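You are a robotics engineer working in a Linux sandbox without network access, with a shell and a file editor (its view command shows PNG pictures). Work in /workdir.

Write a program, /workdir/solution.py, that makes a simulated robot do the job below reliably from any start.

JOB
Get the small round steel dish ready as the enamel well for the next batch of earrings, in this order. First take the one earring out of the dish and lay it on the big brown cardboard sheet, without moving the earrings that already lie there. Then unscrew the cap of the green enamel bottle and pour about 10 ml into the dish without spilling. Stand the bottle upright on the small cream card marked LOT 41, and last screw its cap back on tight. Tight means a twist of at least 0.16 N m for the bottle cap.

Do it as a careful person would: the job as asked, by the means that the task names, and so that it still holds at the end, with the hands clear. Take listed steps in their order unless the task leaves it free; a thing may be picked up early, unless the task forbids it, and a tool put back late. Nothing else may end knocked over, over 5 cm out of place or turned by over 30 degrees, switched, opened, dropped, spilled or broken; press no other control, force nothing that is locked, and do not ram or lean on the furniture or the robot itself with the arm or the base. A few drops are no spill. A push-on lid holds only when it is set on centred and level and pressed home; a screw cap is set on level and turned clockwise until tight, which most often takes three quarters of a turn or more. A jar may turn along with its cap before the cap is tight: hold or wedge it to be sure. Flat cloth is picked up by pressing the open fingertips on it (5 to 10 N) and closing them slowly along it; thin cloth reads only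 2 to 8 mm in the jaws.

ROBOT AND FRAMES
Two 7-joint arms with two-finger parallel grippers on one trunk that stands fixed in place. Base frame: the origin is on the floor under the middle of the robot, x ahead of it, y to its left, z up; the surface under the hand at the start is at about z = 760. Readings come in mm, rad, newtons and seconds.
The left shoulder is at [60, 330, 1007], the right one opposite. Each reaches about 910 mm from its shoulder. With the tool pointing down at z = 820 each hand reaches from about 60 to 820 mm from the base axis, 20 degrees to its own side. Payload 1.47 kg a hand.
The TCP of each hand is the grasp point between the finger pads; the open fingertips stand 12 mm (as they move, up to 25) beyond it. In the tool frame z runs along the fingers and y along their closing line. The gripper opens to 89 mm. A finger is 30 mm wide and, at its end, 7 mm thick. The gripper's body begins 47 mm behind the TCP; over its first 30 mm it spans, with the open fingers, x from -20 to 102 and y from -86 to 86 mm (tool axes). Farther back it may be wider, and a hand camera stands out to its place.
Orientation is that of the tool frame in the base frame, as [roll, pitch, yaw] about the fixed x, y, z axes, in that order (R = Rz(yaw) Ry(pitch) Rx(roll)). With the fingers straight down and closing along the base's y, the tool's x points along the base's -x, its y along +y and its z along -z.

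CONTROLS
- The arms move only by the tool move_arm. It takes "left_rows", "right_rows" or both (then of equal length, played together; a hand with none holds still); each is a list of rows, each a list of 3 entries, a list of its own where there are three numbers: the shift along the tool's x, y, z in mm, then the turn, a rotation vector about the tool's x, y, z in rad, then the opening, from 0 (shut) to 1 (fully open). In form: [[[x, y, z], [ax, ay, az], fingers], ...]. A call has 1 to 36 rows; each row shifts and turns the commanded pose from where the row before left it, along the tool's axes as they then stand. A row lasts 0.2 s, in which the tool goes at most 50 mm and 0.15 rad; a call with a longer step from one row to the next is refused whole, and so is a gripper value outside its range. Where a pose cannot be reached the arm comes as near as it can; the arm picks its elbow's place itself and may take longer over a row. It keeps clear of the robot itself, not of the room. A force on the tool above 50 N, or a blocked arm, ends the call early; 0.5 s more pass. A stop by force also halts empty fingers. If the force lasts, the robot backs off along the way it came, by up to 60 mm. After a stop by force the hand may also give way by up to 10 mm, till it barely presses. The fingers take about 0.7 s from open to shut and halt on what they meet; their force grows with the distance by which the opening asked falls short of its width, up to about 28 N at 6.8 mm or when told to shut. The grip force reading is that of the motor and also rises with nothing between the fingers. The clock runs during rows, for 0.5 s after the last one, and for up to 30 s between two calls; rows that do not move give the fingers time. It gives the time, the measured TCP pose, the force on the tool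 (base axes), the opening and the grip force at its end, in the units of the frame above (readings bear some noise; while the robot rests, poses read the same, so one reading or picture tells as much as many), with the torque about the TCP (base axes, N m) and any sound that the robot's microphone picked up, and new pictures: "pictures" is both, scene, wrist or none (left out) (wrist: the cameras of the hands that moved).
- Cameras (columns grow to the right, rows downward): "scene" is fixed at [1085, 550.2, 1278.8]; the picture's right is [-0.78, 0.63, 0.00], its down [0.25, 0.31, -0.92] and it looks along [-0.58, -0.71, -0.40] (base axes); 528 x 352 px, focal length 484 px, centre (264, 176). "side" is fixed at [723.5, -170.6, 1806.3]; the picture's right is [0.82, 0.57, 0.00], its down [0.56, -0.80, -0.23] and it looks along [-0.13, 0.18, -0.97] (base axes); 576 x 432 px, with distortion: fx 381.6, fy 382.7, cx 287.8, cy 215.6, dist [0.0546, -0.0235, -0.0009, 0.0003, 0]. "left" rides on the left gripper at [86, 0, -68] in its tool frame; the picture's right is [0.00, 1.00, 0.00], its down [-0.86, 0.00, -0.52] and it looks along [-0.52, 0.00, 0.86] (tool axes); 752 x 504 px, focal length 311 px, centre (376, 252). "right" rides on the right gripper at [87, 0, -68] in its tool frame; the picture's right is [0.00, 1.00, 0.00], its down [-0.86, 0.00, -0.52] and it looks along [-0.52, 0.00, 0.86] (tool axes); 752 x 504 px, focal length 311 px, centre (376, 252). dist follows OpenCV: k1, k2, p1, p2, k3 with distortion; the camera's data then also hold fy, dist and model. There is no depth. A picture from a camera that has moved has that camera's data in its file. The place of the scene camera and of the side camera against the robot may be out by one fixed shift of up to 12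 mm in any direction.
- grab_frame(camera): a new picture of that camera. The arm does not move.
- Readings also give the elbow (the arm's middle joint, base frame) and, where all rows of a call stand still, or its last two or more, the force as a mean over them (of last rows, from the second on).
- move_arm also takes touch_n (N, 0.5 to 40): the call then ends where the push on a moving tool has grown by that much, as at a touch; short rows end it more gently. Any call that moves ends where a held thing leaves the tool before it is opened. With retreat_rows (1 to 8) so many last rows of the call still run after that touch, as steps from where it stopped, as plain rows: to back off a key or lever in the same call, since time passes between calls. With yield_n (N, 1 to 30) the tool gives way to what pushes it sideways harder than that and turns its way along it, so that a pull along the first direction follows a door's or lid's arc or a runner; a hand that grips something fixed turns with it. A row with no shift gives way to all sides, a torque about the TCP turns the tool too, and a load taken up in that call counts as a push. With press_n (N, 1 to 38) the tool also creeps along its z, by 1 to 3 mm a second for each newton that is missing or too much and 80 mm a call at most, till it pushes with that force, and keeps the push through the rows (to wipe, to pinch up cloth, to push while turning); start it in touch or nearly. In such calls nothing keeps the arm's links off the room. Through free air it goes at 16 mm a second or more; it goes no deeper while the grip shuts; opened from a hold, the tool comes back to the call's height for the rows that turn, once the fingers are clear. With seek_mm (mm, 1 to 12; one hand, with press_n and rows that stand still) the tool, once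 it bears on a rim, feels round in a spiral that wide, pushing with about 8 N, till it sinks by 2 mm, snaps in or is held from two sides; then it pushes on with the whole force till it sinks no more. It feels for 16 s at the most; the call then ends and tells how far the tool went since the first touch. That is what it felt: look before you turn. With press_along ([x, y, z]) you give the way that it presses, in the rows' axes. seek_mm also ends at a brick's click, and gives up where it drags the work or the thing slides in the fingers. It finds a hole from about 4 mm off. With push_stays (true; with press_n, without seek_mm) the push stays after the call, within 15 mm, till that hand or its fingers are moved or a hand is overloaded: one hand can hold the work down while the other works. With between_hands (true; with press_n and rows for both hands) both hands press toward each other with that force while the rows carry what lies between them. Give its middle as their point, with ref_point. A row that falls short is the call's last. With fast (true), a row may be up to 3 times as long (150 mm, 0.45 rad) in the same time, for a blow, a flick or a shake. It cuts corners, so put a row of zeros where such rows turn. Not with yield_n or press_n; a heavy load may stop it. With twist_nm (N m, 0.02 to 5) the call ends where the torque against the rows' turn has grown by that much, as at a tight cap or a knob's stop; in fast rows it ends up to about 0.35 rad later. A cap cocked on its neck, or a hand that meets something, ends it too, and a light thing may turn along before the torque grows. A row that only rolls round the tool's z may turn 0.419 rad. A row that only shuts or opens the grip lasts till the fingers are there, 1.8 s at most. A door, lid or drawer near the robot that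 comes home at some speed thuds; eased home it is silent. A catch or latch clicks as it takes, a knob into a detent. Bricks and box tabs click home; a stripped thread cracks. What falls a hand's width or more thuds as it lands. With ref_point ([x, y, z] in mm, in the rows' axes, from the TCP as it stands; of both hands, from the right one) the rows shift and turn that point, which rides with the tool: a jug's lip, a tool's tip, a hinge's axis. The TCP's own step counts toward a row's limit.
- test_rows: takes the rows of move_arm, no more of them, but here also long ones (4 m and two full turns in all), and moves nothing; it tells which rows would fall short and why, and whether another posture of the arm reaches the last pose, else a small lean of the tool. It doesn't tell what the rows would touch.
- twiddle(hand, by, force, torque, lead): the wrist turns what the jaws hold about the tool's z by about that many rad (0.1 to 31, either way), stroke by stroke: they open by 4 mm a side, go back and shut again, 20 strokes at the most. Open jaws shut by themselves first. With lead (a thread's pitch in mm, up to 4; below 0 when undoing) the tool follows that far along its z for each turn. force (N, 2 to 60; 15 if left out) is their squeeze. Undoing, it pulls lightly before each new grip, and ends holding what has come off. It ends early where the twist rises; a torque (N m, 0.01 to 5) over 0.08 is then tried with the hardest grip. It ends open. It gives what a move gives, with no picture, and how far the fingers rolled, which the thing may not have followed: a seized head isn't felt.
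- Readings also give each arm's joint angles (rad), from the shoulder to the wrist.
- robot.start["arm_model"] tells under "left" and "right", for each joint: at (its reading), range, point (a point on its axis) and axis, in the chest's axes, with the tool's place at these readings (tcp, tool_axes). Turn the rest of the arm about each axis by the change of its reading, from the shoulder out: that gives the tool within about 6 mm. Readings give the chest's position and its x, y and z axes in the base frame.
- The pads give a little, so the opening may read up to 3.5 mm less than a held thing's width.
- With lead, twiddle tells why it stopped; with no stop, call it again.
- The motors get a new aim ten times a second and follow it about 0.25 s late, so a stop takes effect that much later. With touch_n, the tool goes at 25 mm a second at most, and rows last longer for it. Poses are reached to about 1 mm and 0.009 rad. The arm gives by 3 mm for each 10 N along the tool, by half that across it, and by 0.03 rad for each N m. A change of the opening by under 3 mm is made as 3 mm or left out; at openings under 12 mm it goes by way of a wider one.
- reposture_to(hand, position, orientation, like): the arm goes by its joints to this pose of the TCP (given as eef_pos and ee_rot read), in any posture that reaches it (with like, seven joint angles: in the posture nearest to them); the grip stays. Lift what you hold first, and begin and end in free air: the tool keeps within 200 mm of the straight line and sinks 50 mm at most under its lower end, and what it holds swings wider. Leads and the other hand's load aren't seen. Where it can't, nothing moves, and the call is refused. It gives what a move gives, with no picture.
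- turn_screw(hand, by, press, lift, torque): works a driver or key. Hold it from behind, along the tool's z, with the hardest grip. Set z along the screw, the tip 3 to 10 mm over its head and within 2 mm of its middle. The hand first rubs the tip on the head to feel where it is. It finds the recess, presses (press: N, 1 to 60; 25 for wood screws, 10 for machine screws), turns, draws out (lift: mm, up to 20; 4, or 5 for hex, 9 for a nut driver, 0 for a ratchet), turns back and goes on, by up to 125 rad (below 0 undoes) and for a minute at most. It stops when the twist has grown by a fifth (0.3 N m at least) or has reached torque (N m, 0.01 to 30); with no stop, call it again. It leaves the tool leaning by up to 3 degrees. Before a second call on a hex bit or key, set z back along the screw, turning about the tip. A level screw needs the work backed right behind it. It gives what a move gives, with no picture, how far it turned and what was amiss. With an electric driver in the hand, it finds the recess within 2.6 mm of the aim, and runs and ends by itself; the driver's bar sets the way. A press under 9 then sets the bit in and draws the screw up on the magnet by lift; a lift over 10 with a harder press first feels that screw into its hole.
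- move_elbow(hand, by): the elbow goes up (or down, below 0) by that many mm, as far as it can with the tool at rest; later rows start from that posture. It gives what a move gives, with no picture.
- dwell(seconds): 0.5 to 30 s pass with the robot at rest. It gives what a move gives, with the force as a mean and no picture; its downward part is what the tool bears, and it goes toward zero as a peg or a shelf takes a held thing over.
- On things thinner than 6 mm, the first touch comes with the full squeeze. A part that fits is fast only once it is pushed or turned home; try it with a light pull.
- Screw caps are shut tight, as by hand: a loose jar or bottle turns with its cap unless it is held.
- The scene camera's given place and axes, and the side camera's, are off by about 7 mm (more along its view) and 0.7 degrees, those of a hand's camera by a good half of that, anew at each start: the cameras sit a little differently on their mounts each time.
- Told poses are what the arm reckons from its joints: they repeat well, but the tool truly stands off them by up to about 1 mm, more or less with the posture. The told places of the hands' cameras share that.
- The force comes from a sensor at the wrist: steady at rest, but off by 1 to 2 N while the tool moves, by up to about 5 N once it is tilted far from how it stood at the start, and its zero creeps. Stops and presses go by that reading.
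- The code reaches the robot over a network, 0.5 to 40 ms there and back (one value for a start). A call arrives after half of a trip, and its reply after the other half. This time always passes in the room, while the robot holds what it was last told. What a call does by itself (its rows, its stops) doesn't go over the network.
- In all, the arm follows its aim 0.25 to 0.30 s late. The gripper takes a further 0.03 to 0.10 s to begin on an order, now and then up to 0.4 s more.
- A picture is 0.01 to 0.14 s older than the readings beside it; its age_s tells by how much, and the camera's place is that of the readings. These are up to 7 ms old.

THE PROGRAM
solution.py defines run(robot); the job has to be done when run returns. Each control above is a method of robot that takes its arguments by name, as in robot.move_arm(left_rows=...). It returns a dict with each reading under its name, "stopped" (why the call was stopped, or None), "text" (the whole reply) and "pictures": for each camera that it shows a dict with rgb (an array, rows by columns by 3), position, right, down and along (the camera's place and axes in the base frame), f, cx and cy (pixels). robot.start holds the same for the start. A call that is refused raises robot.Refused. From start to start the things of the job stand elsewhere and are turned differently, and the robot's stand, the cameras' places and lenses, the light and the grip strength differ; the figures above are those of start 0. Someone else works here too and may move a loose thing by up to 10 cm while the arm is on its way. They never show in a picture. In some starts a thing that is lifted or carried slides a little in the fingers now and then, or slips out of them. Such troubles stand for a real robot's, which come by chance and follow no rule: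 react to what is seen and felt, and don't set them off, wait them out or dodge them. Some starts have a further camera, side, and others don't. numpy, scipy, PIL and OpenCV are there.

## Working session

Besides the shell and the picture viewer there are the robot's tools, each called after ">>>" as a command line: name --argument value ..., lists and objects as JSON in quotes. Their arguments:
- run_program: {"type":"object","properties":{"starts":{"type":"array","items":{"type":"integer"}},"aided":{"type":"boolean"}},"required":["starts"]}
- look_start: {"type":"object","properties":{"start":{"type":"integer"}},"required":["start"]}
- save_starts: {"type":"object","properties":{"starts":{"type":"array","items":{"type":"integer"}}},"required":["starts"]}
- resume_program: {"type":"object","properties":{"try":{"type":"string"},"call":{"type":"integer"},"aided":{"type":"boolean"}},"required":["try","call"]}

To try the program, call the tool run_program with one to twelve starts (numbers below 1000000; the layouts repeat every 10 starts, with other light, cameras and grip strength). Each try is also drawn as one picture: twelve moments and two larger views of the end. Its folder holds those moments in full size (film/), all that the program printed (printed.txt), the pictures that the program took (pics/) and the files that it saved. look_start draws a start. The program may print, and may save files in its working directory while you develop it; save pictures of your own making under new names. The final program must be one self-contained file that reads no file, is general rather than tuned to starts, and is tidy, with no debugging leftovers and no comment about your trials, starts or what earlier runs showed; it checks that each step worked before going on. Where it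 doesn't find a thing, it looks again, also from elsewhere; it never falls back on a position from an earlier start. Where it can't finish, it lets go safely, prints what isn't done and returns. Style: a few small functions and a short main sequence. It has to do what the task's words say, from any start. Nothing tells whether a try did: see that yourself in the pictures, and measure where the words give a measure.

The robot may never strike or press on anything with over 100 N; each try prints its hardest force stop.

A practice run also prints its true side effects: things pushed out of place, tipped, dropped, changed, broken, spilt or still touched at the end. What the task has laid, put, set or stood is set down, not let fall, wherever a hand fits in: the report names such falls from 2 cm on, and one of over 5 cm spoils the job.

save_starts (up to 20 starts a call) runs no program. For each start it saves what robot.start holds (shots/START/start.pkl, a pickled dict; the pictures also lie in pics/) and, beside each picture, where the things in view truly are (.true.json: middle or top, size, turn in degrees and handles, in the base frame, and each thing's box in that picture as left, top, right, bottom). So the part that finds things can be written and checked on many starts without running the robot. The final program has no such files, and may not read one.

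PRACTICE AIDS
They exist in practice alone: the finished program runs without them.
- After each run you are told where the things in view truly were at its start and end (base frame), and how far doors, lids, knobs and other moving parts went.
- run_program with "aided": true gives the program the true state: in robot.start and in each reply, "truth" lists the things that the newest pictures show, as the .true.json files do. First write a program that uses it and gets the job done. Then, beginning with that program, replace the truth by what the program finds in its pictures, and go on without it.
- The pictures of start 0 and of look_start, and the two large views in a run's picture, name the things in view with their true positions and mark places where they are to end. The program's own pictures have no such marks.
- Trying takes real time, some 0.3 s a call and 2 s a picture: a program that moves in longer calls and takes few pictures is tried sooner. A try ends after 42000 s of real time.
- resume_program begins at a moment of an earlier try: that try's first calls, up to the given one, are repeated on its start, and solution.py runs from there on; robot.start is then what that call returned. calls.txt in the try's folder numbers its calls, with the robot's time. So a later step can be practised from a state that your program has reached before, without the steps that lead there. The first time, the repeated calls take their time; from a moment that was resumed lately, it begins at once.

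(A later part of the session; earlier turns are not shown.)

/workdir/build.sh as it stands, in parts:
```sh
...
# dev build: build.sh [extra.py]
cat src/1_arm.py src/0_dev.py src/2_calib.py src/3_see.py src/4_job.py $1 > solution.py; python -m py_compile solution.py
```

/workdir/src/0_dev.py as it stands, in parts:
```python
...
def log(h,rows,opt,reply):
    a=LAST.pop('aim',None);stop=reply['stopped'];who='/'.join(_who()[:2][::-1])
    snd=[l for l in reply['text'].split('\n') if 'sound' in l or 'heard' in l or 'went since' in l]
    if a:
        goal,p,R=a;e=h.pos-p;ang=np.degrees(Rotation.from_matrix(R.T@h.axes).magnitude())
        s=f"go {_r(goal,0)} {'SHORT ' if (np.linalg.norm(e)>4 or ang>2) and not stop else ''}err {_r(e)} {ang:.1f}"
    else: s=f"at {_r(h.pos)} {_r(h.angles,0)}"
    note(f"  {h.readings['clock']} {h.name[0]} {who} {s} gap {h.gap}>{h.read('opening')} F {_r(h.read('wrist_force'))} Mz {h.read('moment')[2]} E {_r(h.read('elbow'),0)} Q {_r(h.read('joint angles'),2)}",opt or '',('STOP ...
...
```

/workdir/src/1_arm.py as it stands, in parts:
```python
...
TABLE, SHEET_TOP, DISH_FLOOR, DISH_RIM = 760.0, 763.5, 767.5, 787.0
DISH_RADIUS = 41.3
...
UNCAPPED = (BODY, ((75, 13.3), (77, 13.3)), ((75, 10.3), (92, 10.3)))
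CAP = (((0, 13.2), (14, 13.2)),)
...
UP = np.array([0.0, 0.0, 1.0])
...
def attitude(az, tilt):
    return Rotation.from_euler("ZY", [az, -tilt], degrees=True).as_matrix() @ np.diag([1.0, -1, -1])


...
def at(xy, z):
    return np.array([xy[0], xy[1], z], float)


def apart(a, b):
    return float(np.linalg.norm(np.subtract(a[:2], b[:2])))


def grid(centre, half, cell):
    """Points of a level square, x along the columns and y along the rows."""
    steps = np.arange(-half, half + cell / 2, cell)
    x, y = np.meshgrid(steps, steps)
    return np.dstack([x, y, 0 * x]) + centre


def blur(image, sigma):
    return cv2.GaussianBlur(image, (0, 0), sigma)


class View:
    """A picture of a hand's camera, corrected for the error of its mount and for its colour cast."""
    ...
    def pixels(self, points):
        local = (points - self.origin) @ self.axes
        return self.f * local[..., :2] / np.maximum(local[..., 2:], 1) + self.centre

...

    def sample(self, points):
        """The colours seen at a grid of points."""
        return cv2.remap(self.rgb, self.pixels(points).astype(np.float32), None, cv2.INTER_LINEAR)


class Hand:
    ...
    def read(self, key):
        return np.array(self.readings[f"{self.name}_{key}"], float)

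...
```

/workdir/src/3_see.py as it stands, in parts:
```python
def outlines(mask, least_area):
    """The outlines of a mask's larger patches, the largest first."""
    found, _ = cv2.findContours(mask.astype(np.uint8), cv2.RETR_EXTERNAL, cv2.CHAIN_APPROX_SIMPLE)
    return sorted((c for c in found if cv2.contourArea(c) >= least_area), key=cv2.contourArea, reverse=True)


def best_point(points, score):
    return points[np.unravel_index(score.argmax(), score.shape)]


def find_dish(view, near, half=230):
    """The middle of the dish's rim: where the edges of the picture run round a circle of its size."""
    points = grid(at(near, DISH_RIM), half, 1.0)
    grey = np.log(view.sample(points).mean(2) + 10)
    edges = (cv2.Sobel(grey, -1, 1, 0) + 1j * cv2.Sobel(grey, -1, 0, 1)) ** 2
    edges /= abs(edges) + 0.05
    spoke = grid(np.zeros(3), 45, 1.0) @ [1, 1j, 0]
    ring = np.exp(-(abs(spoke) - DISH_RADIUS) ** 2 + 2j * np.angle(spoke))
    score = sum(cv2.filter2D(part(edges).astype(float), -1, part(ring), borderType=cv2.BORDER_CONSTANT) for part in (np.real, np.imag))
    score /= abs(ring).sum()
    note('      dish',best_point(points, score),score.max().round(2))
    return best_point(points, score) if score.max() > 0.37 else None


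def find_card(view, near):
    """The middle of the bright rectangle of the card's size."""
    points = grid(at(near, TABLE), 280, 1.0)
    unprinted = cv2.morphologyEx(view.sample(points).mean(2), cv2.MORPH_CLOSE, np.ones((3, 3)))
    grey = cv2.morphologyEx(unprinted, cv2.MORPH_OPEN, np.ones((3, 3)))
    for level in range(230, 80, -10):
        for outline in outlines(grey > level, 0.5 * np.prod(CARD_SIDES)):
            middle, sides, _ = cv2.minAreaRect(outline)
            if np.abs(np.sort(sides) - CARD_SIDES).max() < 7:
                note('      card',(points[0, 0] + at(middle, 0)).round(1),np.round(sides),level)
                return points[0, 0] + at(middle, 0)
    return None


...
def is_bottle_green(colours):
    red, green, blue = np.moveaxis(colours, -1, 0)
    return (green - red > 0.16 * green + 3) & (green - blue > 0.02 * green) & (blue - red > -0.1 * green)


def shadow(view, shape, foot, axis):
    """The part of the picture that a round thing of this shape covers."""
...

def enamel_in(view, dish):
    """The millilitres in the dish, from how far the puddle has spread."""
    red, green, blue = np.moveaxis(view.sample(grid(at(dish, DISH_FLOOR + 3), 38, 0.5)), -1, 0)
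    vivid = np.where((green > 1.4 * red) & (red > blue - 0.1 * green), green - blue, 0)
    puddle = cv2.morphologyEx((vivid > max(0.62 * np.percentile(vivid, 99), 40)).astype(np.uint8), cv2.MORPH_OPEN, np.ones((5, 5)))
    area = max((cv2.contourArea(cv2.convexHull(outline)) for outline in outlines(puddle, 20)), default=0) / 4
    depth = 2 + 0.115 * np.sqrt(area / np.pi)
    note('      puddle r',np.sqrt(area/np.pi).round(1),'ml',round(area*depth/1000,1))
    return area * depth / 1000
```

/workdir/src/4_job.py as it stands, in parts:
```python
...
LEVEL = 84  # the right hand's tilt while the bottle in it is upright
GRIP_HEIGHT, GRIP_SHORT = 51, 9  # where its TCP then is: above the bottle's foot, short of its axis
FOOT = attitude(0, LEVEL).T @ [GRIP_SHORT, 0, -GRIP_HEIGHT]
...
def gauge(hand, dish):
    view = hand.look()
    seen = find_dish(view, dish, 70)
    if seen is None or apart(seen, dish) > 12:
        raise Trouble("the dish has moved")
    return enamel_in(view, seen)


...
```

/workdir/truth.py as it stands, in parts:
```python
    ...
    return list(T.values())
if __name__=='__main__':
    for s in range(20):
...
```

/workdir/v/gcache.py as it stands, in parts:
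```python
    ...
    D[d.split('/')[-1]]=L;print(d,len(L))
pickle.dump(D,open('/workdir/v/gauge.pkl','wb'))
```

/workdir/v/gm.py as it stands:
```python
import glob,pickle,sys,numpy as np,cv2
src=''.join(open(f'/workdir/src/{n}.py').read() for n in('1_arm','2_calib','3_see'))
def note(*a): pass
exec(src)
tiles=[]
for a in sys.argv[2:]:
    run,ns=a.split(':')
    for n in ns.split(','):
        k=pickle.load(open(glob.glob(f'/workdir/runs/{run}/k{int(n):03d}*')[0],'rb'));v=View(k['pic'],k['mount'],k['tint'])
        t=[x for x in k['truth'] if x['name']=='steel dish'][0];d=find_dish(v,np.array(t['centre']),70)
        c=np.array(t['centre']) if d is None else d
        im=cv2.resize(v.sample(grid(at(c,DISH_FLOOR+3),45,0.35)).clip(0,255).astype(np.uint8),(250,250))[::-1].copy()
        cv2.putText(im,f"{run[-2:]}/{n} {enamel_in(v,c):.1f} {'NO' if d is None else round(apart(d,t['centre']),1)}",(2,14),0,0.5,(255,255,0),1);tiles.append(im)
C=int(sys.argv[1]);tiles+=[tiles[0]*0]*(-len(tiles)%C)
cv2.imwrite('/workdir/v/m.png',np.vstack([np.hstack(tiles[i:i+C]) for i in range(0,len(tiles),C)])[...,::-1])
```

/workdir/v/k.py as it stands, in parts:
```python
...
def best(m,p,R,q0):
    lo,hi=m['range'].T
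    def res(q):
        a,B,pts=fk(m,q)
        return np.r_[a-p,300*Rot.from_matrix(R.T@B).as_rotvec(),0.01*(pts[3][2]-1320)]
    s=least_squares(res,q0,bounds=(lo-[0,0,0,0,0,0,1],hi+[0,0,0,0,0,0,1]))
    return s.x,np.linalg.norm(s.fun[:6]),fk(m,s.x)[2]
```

View /workdir/v/m.png

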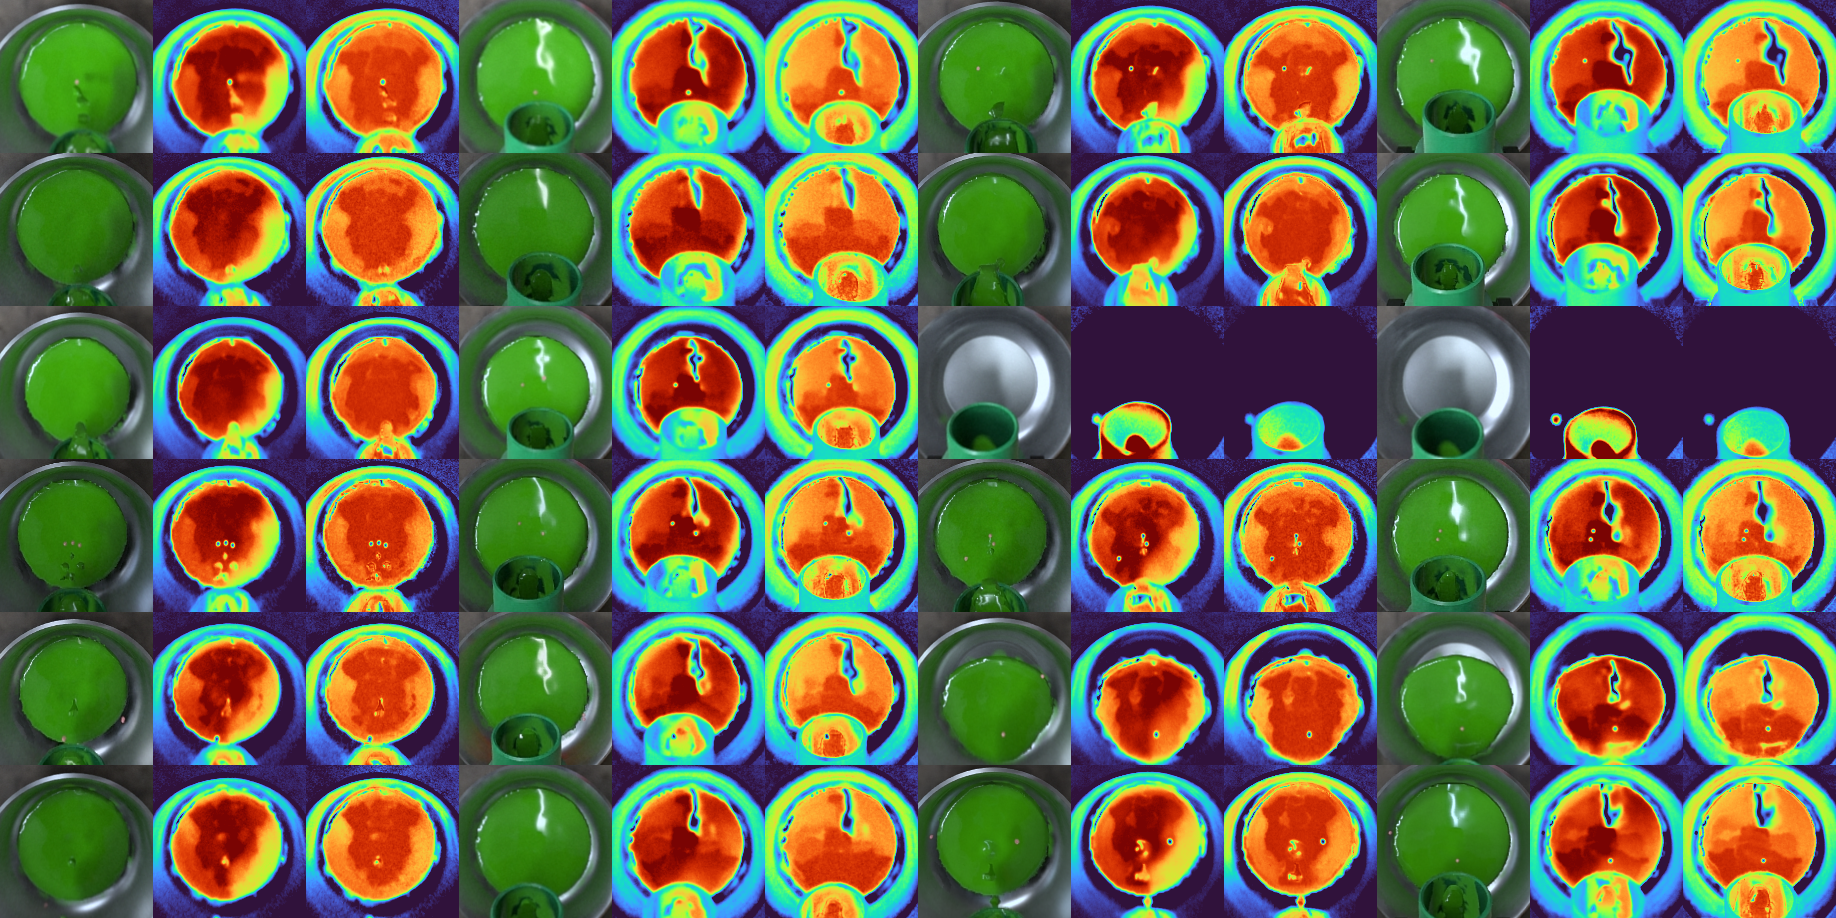

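```bash
cd /workdir; cat > v/slide.py <<'E'
import glob,pickle,sys,numpy as np,os
np.set_printoptions(precision=1,suppress=True)
for d in sorted(glob.glob('/workdir/runs/'+sys.argv[1]+'*_start*')):
    last=None;o=[]
    for f in sorted(glob.glob(d+'/k*pour_portion*')):
        k=pickle.load(open(f,'rb'));t=[x for x in k['truth'] or [] if x['name']=='green enamel bottle']
        if not t or k['opening']>40: continue
        t=t[0];tilt=np.degrees(np.arccos(-k['axes'][2,2]))*np.sign(k['axes'][1,2])
        rel=np.r_[k['axes'].T@(t['centre']-k['pos']),t['tilt']-(84-tilt)]
        if last is None or np.abs(rel-last).max()>2.5: o.append(f"{os.path.basename(f)[1:4]}@{84-tilt:.0f}{rel}");last=rel
    print(d[-11:],*o)
E
python v/slide.py 037; python v/slide.py 028; python - <<'E'
import pickle,glob
k=pickle.load(open(glob.glob('/workdir/runs/037_start29/k050*')[0],'rb'))
print([x for x in k['truth'] if x['name'] in('green enamel bottle','steel dish')])
E
```

```text
037_start25 023@39[-3.6  0.3  8.1 -1. ]
037_start27 023@39[-3.4  0.4  8.8  0.2]
037_start29 027@39[-20.6   0.   11.   -1. ]
037_start32 027@39[-5.   0.5  8.1 -3.8] 065@99[-4.9  0.1  5.6 -4.3]
037_start61 023@39[-4.5 -0.1  9.1 -0.1] 058@39[-5.7 -0.1  7.9 -3.7]
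028_start28 033@39[-4.1 -0.5  9.6 -0.2]
028_start29 021@39[-3.4 -0.2 10.2 -0.2]
028_start32 021@39[-1.8  0.2  8.3 -0.1] 046@39[-2.2  0.4  8.8 -2.9]
028_start59 021@39[-4.8  1.4  8.6 -0. ]
[{'name': 'green enamel bottle', 'centre': [596.0, -67.0, 818.0], 'size': [33.0, 33.0, 92.0], 'yaw': -179.0, 'tilt': 93, 'foot_top_z': [796.0, 841.0]}, {'name': 'steel dish', 'centre': [596.0, -7.0, 774.0], 'size': [84.0, 82.0, 27.0], 'yaw': 89.0, 'tilt': 0, 'foot_top_z': [760.0, 787.0]}]
```

```bash
cd /workdir
cat > v/g2.py <<'E'
import pickle,numpy as np,cv2
src=''.join(open(f'/workdir/src/{n}.py').read() for n in('1_arm','2_calib','3_see'))
exec(src)
D=pickle.load(open('/workdir/v/gauge.pkl','rb'))
def disc(n): return cv2.getStructuringElement(cv2.MORPH_ELLIPSE,(n,n))
def g(im,thr=0.78,cl=21):
    red,green,blue=np.moveaxis(blur(im,1.0),-1,0)
    vivid=np.where(red>blue-0.1*green,(green-blue)/(green+8),0)
    mask=(vivid>max(thr*np.percentile(vivid,95),0.5)).astype(np.uint8)
    mask=cv2.morphologyEx(mask,cv2.MORPH_OPEN,disc(5))
    shine=(im.min(2)>1.6*np.median(im.min(2)[mask>0])) if mask.any() else mask>9
    filled=np.maximum(mask,cv2.morphologyEx(mask,cv2.MORPH_CLOSE,disc(cl),borderValue=0)&shine)
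    o=outlines(filled,20)
    if not o: return 0,filled
    f=np.zeros_like(mask);cv2.drawContours(f,o[:1],0,1,-1)
    r=cv2.distanceTransform(np.pad(f,1),cv2.DIST_L2,5).max()
    f=cv2.morphologyEx(f,cv2.MORPH_OPEN,disc(int(1.3*r)|1),borderValue=0)
    o=outlines(f,20)
    area=cv2.contourArea(cv2.convexHull(o[0]))/4 if o else 0
    return area*(2+0.115*np.sqrt(area/np.pi))/1000,f
if __name__=='__main__':
    import matplotlib;matplotlib.use('Agg');import matplotlib.pyplot as P
    fig,ax=P.subplots(3,4,figsize=(16,9))
    for a,(name,L) in zip(ax.ravel(),D.items()):
        a.plot([x[2] for x in L],'r.-');a.plot([g(x[1])[0] for x in L],'b.-');a.set_title(name);a.grid()
    P.tight_layout();P.savefig('/workdir/v/m.png',dpi=90)
E
python v/g2.py
```

```text
Traceback (most recent call last):
  File "/workdir/v/g2.py", line 22, in <module>
    import matplotlib;matplotlib.use('Agg');import matplotlib.pyplot as P
    ^^^^^^^^^^^^^^^^^
ModuleNotFoundError: No module named 'matplotlib'
```

```bash
cd /workdir; python - <<'E'
s=open('v/g2.py').read()
s=s[:s.index("if __name__")]+'''def plot(fs):
    T=[]
    for name,L in D.items():
        im=np.full((260,380,3),255,np.uint8)
        for ml in range(0,13,2): cv2.line(im,(0,250-ml*19),(380,250-ml*19),(200,200,200) if ml!=10 else (0,0,0))
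        for f,c in zip(fs,((0,0,255),(255,0,0),(0,160,0))):
            p=np.array([(5+i*370/len(L),250-19*f(x)) for i,x in enumerate(L)]).astype(np.int32);cv2.polylines(im,[p],0,c,1,cv2.LINE_AA)
        cv2.putText(im,name,(4,16),0,0.5,(0,0,0));T.append(im)
    T+=[T[0]*0]*(-len(T)%4)
    cv2.imwrite('/workdir/v/m.png',np.vstack([np.hstack(T[i:i+4]) for i in range(0,len(T),4)]))
if __name__=='__main__': plot([lambda x:x[2],lambda x:g(x[1])[0]])
'''
open('v/g2.py','w').write(s)
E
python v/g2.py
```

```text
(no output)
```

View /workdir/v/m.png

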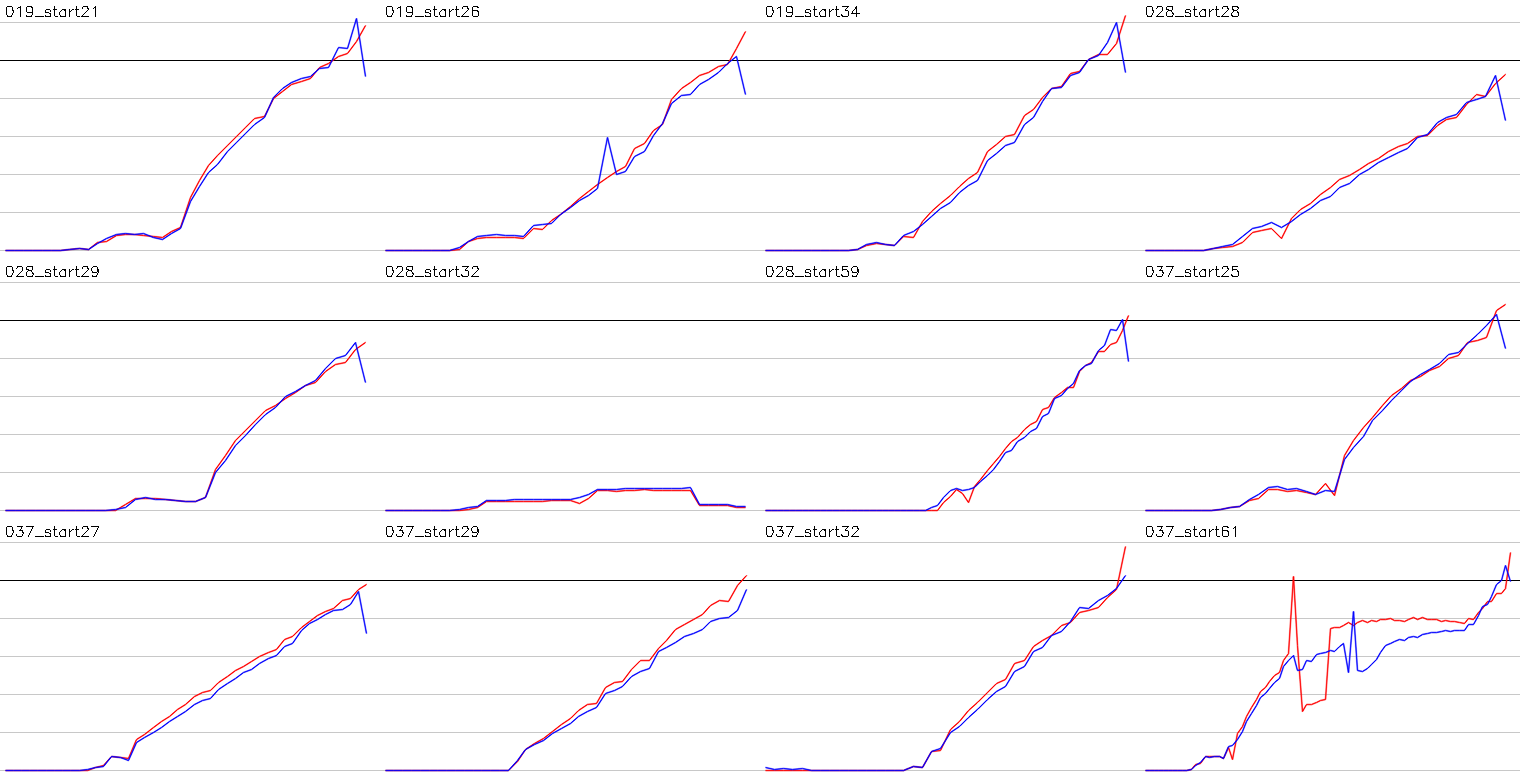

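```bash
cd /workdir; cat > v/g3.py <<'E'
exec(open('/workdir/v/g2.py').read().split("if __name__")[0])
def h(im,thr=0.72,show=False):
    red,green,blue=np.moveaxis(blur(im,1.0),-1,0)
    vivid=(green-blue)/(green+8)
    enamel=vivid>max(thr*np.percentile(vivid,95),0.5)
    if enamel.sum()<100: return 0
    hidden=(blue>red+0.1*green)&(green>1.4*red)|(green>1.1*np.median(green[enamel]))
    gain=np.where(hidden&~enamel,-0.15,np.where(enamel,1,-1))
    xy=grid(np.zeros(3),38,0.5)[...,:2]
    f=lambda p:-(gain*(p[2]-np.linalg.norm(xy-p[:2],axis=2)+0.5).clip(0,1)).sum()
    s=np.r_[np.median(xy[enamel],axis=0),np.sqrt(enamel.sum()/4/np.pi)]
    p=minimize(f,s,method='Nelder-Mead',options=dict(initial_simplex=np.vstack([s,s-3*np.eye(3)]),xatol=0.05,fatol=1)).x
    if show:
        o=im.clip(0,255).astype(np.uint8).copy();cv2.circle(o,tuple((16*(2*p[:2]+76)).astype(int)),int(32*p[2]),(255,0,0),1,cv2.LINE_AA,4)
        return np.hstack([o[...,::-1],np.dstack([(127+127*gain).astype(np.uint8)]*3)])[::-1]
    r=p[2];return np.pi*r*r*(2+0.115*r)/1000
if __name__=='__main__':
    import time;t=time.time();plot([lambda x:x[2],lambda x:h(x[1]),lambda x:h(x[1],0.66)]);print((time.time()-t)/1080)
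    T=[h(x[1],show=True) for L in D.values() for x in L[-2:]]
    cv2.imwrite('/workdir/v/m2.png',np.vstack([np.hstack(T[i:i+6]) for i in range(0,len(T),6)]))
E
python v/g3.py
```

```text
0.031243486316115766
```

View /workdir/v/m.png

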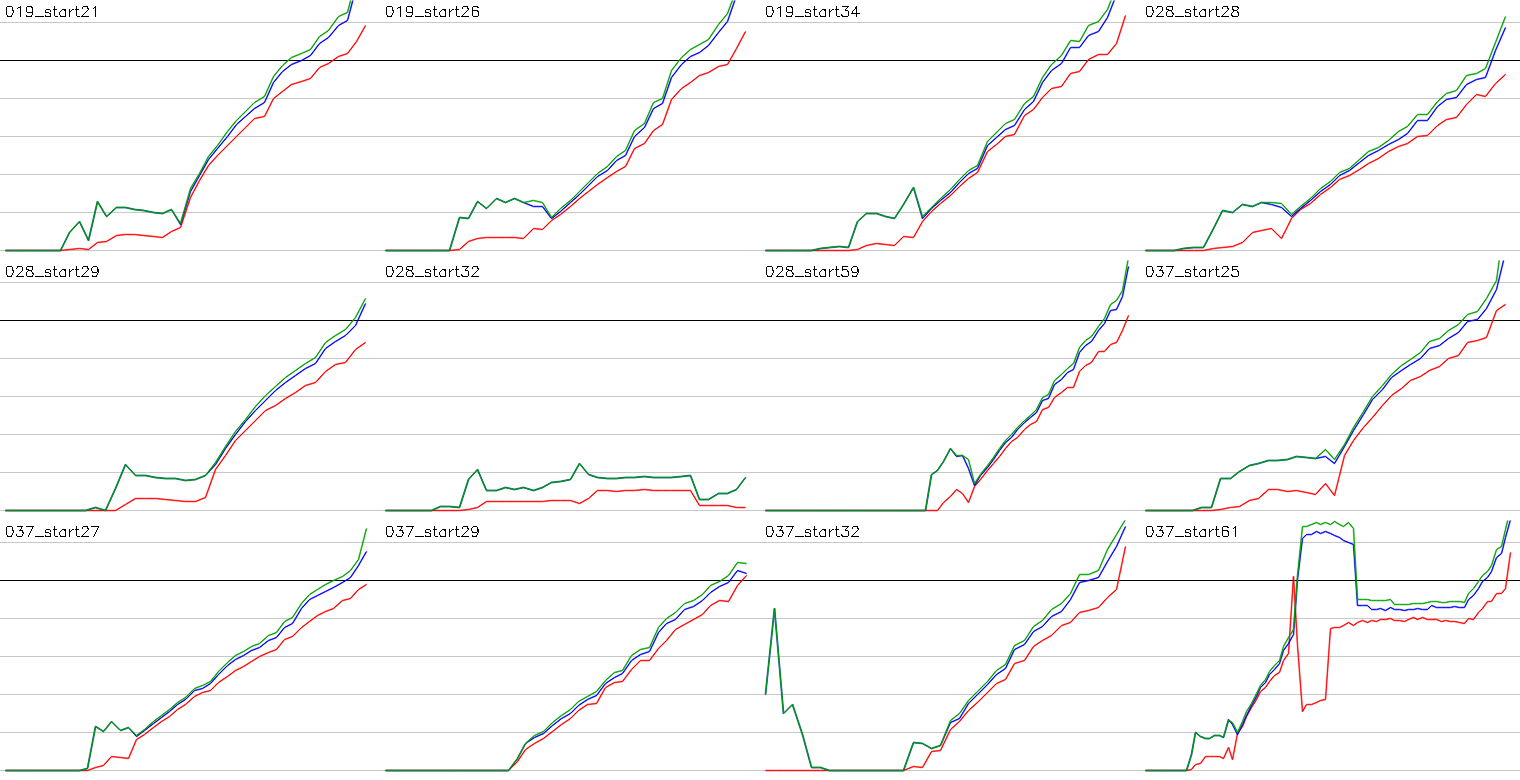

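View /workdir/v/m2.png

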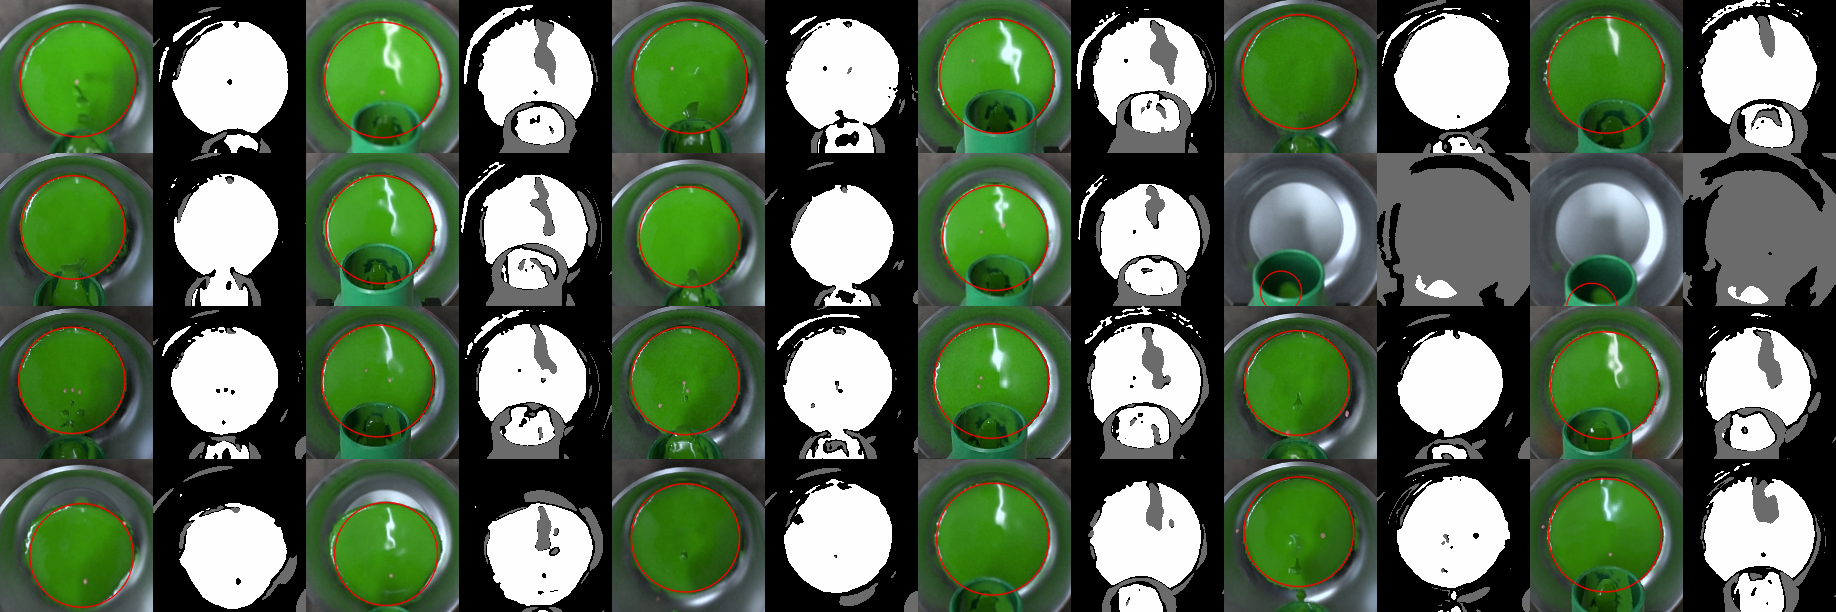

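```bash
cd /workdir; cat > v/sag.py <<'E'
import glob,pickle,sys,numpy as np,cv2,os
src=''.join(open(f'/workdir/src/{n}.py').read() for n in('1_arm','2_calib','3_see','4_job'))
def note(*a): pass
exec(src)
AX=attitude(0,LEVEL).T@UP
def sag(view,foot,axis):
    gain=np.where(is_bottle_green(blur(view.rgb,0.7)),1,-1.0)
    return max(range(-4,30),key=lambda s:(gain*shadow(view,UNCAPPED[1:],foot-s*axis,axis)).sum())
for f in sorted(glob.glob('/workdir/runs/0[123]*/k*pour_portion-locate*')):
    k=pickle.load(open(f,'rb'));v=View(k['pic'],k['mount'],k['tint']);t=[x for x in k['truth'] or [] if x['name']=='green enamel bottle'][0]
    foot=k['pos']+k['axes']@FOOT;axis=k['axes']@AX
    print(f[14:30],sag(v,foot,axis),'true',round(46-(t['centre']-foot)@axis,1))
def score(view,near,half,eps,col):
    points = grid(at(near, DISH_RIM), half, 1.0);im=np.log(view.sample(points)+10)
    if col: edges=sum((cv2.Sobel(g,-1,1,0)+1j*cv2.Sobel(g,-1,0,1))**2 for g in (im.mean(2),col*(im[...,0]-im[...,2])))
    else: g=im.mean(2);edges=(cv2.Sobel(g,-1,1,0)+1j*cv2.Sobel(g,-1,0,1))**2
    edges /= abs(edges) + eps
    spoke = grid(np.zeros(3), 45, 1.0) @ [1, 1j, 0]
    ring = np.exp(-(abs(spoke) - DISH_RADIUS) ** 2 + 2j * np.angle(spoke))
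    s = sum(cv2.filter2D(part(edges).astype(float), -1, part(ring), borderType=cv2.BORDER_CONSTANT) for part in (np.real, np.imag))/abs(ring).sum()
    d=np.linalg.norm(points[...,:2]-near[:2],axis=2)
    return s[d<9].max(),s[d>25].max(),d.ravel()[s.argmax()]
for pat in ('gauge','locate'):
  R=[]
  for f in sorted(glob.glob(f'/workdir/runs/0[123]*/k*{pat}*'))[::3 if pat=='gauge' else 5]:
    k=pickle.load(open(f,'rb'));v=View(k['pic'],k['mount'],k['tint']);t=[x for x in k['truth'] or [] if x['name']=='steel dish']
    if not t: continue
    c=np.array(t[0]['centre']);u=v.pixels(at(c,787))
    if not(60<u[0]<690 and 50<u[1]<260): continue
    R.append([score(v,c,70 if pat=='gauge' else 230,e,col) for e,col in((0.05,0),(0.01,0),(0.05,2),(0.02,2),(0.02,4))])
  R=np.array(R);print(pat,len(R))
  for i in range(5): print(' true',np.percentile(R[:,i,0],[0,2,10,50]).round(2),'other',np.percentile(R[:,i,1],[50,98,100]).round(2),'err',np.percentile(R[:,i,2],[50,90,100]).round(1))
E
python v/sag.py
```

```text
019_start21/k022 0 true -0.4
019_start26/k022 0 true -0.7
019_start34/k022 1 true 1.1
028_start28/k033 1 true 0.1
028_start29/k021 1 true -0.6
028_start32/k021 0 true -2.4
028_start32/k033 16 true -2.2
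028_start32/k046 19 true -1.9
028_start32/k058 19 true -2.3
028_start59/k021 1 true 0.7
028_start59/k030 1 true 0.2
028_start59/k039 1 true 0.6
037_start25/k023 0 true -0.6
037_start27/k023 2 true -0.7
037_start29/k027 19 true 16.7
037_start32/k027 6 true 0.9
037_start32/k030 6 true 0.5
037_start61/k023 0 true 0.4
037_start61/k058 24 true 1.5
gauge 181
 true [0.38 0.43 0.47 0.53] other [0.19 0.29 0.32] err [1.4 4.5 9.1]
 true [0.4  0.46 0.49 0.55] other [0.21 0.32 0.37] err [2.  5.1 9. ]
 true [0.47 0.51 0.56 0.63] other [0.2  0.3  0.32] err [1.4 2.2 4.5]
 true [0.48 0.53 0.57 0.64] other [0.21 0.31 0.34] err [1.4 2.2 7.2]
 true [0.49 0.54 0.59 0.65] other [0.21 0.31 0.34] err [1.4 2.2 5. ]
locate 185
 true [0.51 0.56 0.58 0.71] other [0.3  0.49 0.53] err [ 1.4  3.6 11.2]
 true [0.57 0.6  0.63 0.74] other [0.34 0.57 0.61] err [ 1.4  3.6 11.2]
 true [0.66 0.71 0.77 0.85] other [0.33 0.5  0.53] err [ 1.4  3.6 10.8]
 true [0.68 0.73 0.8  0.87] other [0.35 0.55 0.57] err [ 1.4  3.6 10.8]
 true [0.68 0.74 0.82 0.89] other [0.36 0.53 0.55] err [ 1.4  3.6 10.8]
```

```bash
cd /workdir; python - <<'E'
p='src/3_see.py';s=open(p).read()
a=s.index('def find_dish');b=s.index('def find_card')
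s=s[:a]+'''def find_dish(view, near, half=230, least=0.55):
    """The middle of the dish's rim: where the edges of the picture run round a circle of its size."""
    points = grid(at(near, DISH_RIM), half, 1.0)
    red, green, blue = np.moveaxis(np.log(view.sample(points) + 10), -1, 0)
    edges = sum((cv2.Sobel(layer, -1, 1, 0) + 1j * cv2.Sobel(layer, -1, 0, 1)) ** 2 for layer in ((red + green + blue) / 3, 2 * (red - blue)))
    edges /= abs(edges) + 0.05
    spoke = grid(np.zeros(3), 45, 1.0) @ [1, 1j, 0]
    ring = np.exp(-(abs(spoke) - DISH_RADIUS) ** 2 + 2j * np.angle(spoke))
    score = sum(cv2.filter2D(part(edges).astype(float), -1, part(ring), borderType=cv2.BORDER_CONSTANT) for part in (np.real, np.imag))
    score /= abs(ring).sum()
    note('      dish',best_point(points, score),score.max().round(2))
    return best_point(points, score) if score.max() > least else None


'''+s[b:]
open(p,'w').write(s)
E
cat > v/sag.py <<'E'
import glob,pickle,sys,numpy as np,cv2,os
src=''.join(open(f'/workdir/src/{n}.py').read() for n in('1_arm','2_calib','3_see','4_job'))
N=[]
def note(*a): N.append(a)
exec(src)
AX=attitude(0,LEVEL).T@UP
def sag(view,foot,axis,neg):
    gain=np.where(is_bottle_green(blur(view.rgb,0.7)),1,neg)
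    return max(range(-4,30),key=lambda s:(gain*shadow(view,UNCAPPED,foot-s*axis,axis)).sum())
for f in sorted(glob.glob('/workdir/runs/0[123]*/k*pour_portion-locate*')):
    k=pickle.load(open(f,'rb'));v=View(k['pic'],k['mount'],k['tint']);t=[x for x in k['truth'] or [] if x['name']=='green enamel bottle'][0]
    foot=k['pos']+k['axes']@FOOT;axis=k['axes']@AX
    print(f[14:30],[sag(v,foot,axis,n) for n in(-0.3,-1)],'true',round(46-(t['centre']-foot)@axis,1),end=' | ')
print()
import collections
R=collections.defaultdict(list)
for d in sorted(glob.glob('/workdir/runs/0[123]*_start*')):
  try: w,lm,lt,rm,rt,_,_=pickle.load(open(d+'/state0.pkl','rb'))
  except Exception: continue
  for f in sorted(glob.glob(d+'/k*')):
    tag=os.path.basename(f)[5:-4]
    if not any(x in tag for x in('survey','move_earring-locate','open_bottle-locate','pour_portion-locate','look_at_earring')) or 'look_at_earring-locate' in tag: continue
    if 'look_at_earring' in tag and len(R[tag+'in'])>60 and len(R[tag+'out'])>25: continue
    k=pickle.load(open(f,'rb'));v=View(k['pic'],*((lm,lt) if k['hand']=='left' else (rm,rt)));t=[x for x in k['truth'] or [] if x['name']=='steel dish']
    if 'survey' in tag:
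        tag+=os.path.basename(f)[3]
        if tag[-1] in '123': continue
    if not t: continue
    c=np.array(t[0]['centre']);near=c
    if 'look_at_earring' in tag:
        e=[x for x in k['truth'] if x['name']=='green earring']
        if not e: continue
        near=np.array(e[0]['centre']);tag+='in' if apart(near,c)<41 else 'out'
    r=find_dish(v,near,70 if 'look_at' in tag else 230,0);R[tag].append((N[-1][2],apart(r,c)))
    if apart(r,c)>7 and 'out' not in tag: print(f[14:],N[-1],c)
for k,r in R.items():
    if r: r=np.array(r);print(k,len(r),np.percentile(r[:,0],[0,10,50,100]).round(2),np.percentile(r[:,1],[50,90,100]).round(1))
E
python v/sag.py
```

```text
019_start21/k022 [-1, -1] true -0.4 | 019_start26/k022 [-1, -1] true -0.7 | 019_start34/k022 [0, 0] true 1.1 | 028_start28/k033 [-1, -1] true 0.1 | 028_start29/k021 [0, 0] true -0.6 | 028_start32/k021 [-2, -1] true -2.4 | 028_start32/k033 [-2, -1] true -2.2 | 028_start32/k046 [-1, -1] true -1.9 | 028_start32/k058 [-1, 0] true -2.3 | 028_start59/k021 [0, 1] true 0.7 | 028_start59/k030 [0, 0] true 0.2 | 028_start59/k039 [-1, 0] true 0.6 | 037_start25/k023 [-1, 0] true -0.6 | 037_start27/k023 [0, 0] true -0.7 | 037_start29/k027 [18, 19] true 16.7 | 037_start32/k027 [2, 4] true 0.9 | 037_start32/k030 [3, 5] true 0.5 | 037_start61/k023 [-1, 0] true 0.4 | 037_start61/k058 [-4, 3] true 1.5 | 
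look_around-survey4 114 [0.39 0.46 0.72 0.91] [2.  3.2 6. ]
look_around-survey5 114 [0.82 0.84 0.87 0.91] [1.4 2.7 5.1]
look_around-survey6 114 [0.87 0.9  0.91 0.94] [1.4 2.2 4.1]
move_earring-locate 48 [0.86 0.88 0.89 0.92] [1.  2.2 3.2]
carry_earring-look_at_earringin 61 [0.61 0.77 0.85 0.91] [1.  2.2 3.2]
carry_earring-look_at_earringout 41 [0.2  0.25 0.26 0.45] [124.4 127.5 135.6]
trials-look_at_earringin 367 [0.55 0.72 0.82 0.9 ] [1.  2.  3.6]
pour_portion-locate 19 [0.87 0.9  0.9  0.93] [1.4 3.2 3.2]
open_bottle-locate 46 [0.86 0.9  0.91 0.94] [2.1 3.2 4.5]
```

```bash
cd /workdir; cp -r src old/src_ctx6a; python - <<'E'
p='src/3_see.py';s=open(p).read()
s=s.replace("half=230, least=0.55","half=230, least=0.6")
a=s.index('def enamel_in')
s=s[:a]+'''def find_sag(view, foot, axis):
    """How far the held bottle has slid along its axis from where it was taken."""
    gain = np.where(is_bottle_green(blur(view.rgb, 0.7)), 1, -1)
    return max(range(-2, 30), key=lambda sag: (gain * shadow(view, UNCAPPED, foot - sag * axis, axis)).sum())


def enamel_in(view, dish, bottle):
    """The millilitres in the dish, from the disc that fits the puddle best. Glints and the bottle may hide a part."""
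    points = grid(at(dish, DISH_FLOOR + 3), 38, 0.5)
    _, green, blue = np.moveaxis(blur(view.sample(points), 1.0), -1, 0)
    behind = view.sample(points, cv2.dilate(bottle, np.ones((25, 25)))) > 0
    vivid = np.where(behind, 0, (green - blue) / (green + 8))
    enamel = vivid > max(0.72 * np.percentile(vivid, 95), 0.55)
    if enamel.sum() < 200:
        return 0.0
    gain = np.where(enamel, 1, np.where(behind | (green > 1.1 * np.median(green[enamel])), -0.15, -1))
    start = np.r_[np.median(points[enamel], axis=0)[:2], np.sqrt(enamel.mean() / np.pi) * 76]
    radius = minimize(lambda disc: -(gain * (disc[2] + 0.5 - np.linalg.norm(points[..., :2] - disc[:2], axis=2)).clip(0, 1)).sum(),
                      start, method="Nelder-Mead", options={"initial_simplex": start - 3 * np.eye(4, 3), "xatol": 0.05, "fatol": 1}).x[2]
    note('      puddle r',radius.round(1))
    return np.pi * radius ** 2 * (2 + 0.09 * radius) / 1000
'''
open(p,'w').write(s)
p='src/1_arm.py';s=open(p).read()
s=s.replace('''    def sample(self, points):
        """The colours seen at a grid of points."""
        return cv2.remap(self.rgb, self.pixels(points)''','''    def sample(self, points, image=None):
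        """The colours seen at a grid of points, or what an image of the same size holds there."""
        return cv2.remap(self.rgb if image is None else image, self.pixels(points)''')
open(p,'w').write(s)
E
cat > v/g4.py <<'E'
import glob,pickle,sys,numpy as np,cv2,os
src=''.join(open(f'/workdir/src/{n}.py').read() for n in('1_arm','2_calib','3_see','4_job'))
N=[]
def note(*a): N.append(a)
exec(src)
AX=attitude(0,LEVEL).T@UP;F0=attitude(0, LEVEL).T @ [GRIP_SHORT, 0, -GRIP_HEIGHT]
D={}
for d in sorted(glob.glob('/workdir/runs/'+(sys.argv[1] if sys.argv[1:] else '0')+'*_start*')):
    fs=sorted(glob.glob(d+'/k*gauge*')+glob.glob(d+'/k*pour_portion-locate*'))
    if len(fs)<10: continue
    L=[]
    for f in fs:
        k=pickle.load(open(f,'rb'));v=View(k['pic'],k['mount'],k['tint']);foot=k['pos']+k['axes']@F0;axis=k['axes']@AX
        if 'locate' in f: sag=find_sag(v,foot,axis);continue
        t=[x for x in k['truth'] or [] if x['name']=='steel dish']
        if t: c=np.array(t[0]['centre'])
        N.clear();ml=enamel_in(v,c,shadow(v,UNCAPPED,foot-sag*axis,axis));L.append((ml,N[-1][1] if N else 0))
    D[d.split('/')[-1]]=L;print(d[14:],np.round(L[-3:],1).tolist())
exec('def plot'+open('/workdir/v/g2.py').read().split('def plot')[1].split('if __name__')[0])
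plot([lambda x:x[0]])
E
python v/g4.py; ls runs/010*/k* | tr '\n' ' '
```

```text
019_start21 [[10.5, 27.3], [11.9, 28.7], [14.7, 31.2]]
019_start26 [[10.2, 27.1], [11.4, 28.2], [11.5, 28.3]]
019_start34 [[10.6, 27.4], [11.6, 28.4], [11.8, 28.7]]
028_start28 [[7.8, 24.4], [9.0, 25.8], [9.1, 25.9]]
028_start29 [[8.0, 24.6], [8.3, 24.9], [8.3, 24.9]]
028_start32 [[0.0, 0.0], [0.0, 0.0], [0.0, 0.0]]
028_start59 [[9.0, 25.8], [9.5, 26.4], [10.3, 27.2]]
037_start25 [[9.1, 25.8], [9.9, 26.7], [13.2, 29.9]]
037_start27 [[8.5, 25.1], [9.3, 26.0], [9.6, 26.4]]
037_start29 [[8.6, 25.3], [9.1, 25.9], [9.0, 25.8]]
037_start32 [[9.5, 26.3], [10.0, 26.8], [10.5, 27.4]]
037_start61 [[9.7, 26.5], [10.5, 27.4], [10.9, 27.8]]
runs/010_start0/k001_open.pkl runs/010_start0/k002_v0L1.pkl runs/010_start0/k003_v0L2.pkl runs/010_start0/k004_v0pre.pkl runs/010_start0/k005_v0flow0.pkl runs/010_start0/k006_v0flow1.pkl runs/010_start0/k007_v0flow2.pkl runs/010_start0/k008_v0flow3.pkl runs/010_start0/k009_v0flow4.pkl runs/010_start0/k010_v1rest0.pkl runs/010_start0/k011_v1rest1.pkl runs/010_start0/k012_v1rest2.pkl runs/010_start0/k013_v1L1.pkl runs/010_start0/k014_v1L2.pkl runs/010_start0/k015_v1pre.pkl runs/010_start0/k016_v1flow0.pkl runs/010_start0/k017_v1flow1.pkl runs/010_start0/k018_v1flow2.pkl runs/010_start0/k019_v1flow3.pkl runs/010_start0/k020_v2rest0.pkl runs/010_start0/k021_v2rest1.pkl runs/010_start0/k022_v2rest2.pkl runs/010_start0/k023_v2L1.pkl runs/010_start0/k024_v2L2.pkl runs/010_start0/k025_v2pre.pkl runs/010_start0/k026_v2flow0.pkl runs/010_start0/k027_v2flow1.pkl runs/010_start0/k028_v2flow2.pkl runs/010_start0/k029_v2flow3.pkl runs/010_start0/k030_v3rest0.pkl runs/010_start0/k031_v3rest1.pkl runs/010_start0/k032_v3rest2.pkl runs/010_start0/k033_v3L1.pkl runs/010_start0/k034_v3L2.pkl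 runs/010_start0/k035_v3pre.pkl runs/010_start0/k036_v3flow0.pkl runs/010_start0/k037_v3flow1.pkl runs/010_start0/k038_v3flow2.pkl runs/010_start0/k039_v3flow3.pkl runs/010_start0/k040_v3flow4.pkl runs/010_start0/k041_v3flow5.pkl runs/010_start0/k042_v4rest0.pkl runs/010_start0/k043_v4rest1.pkl runs/010_start0/k044_v4rest2.pkl runs/010_start0/k045_v4L1.pkl runs/010_start0/k046_v4L2.pkl 
```

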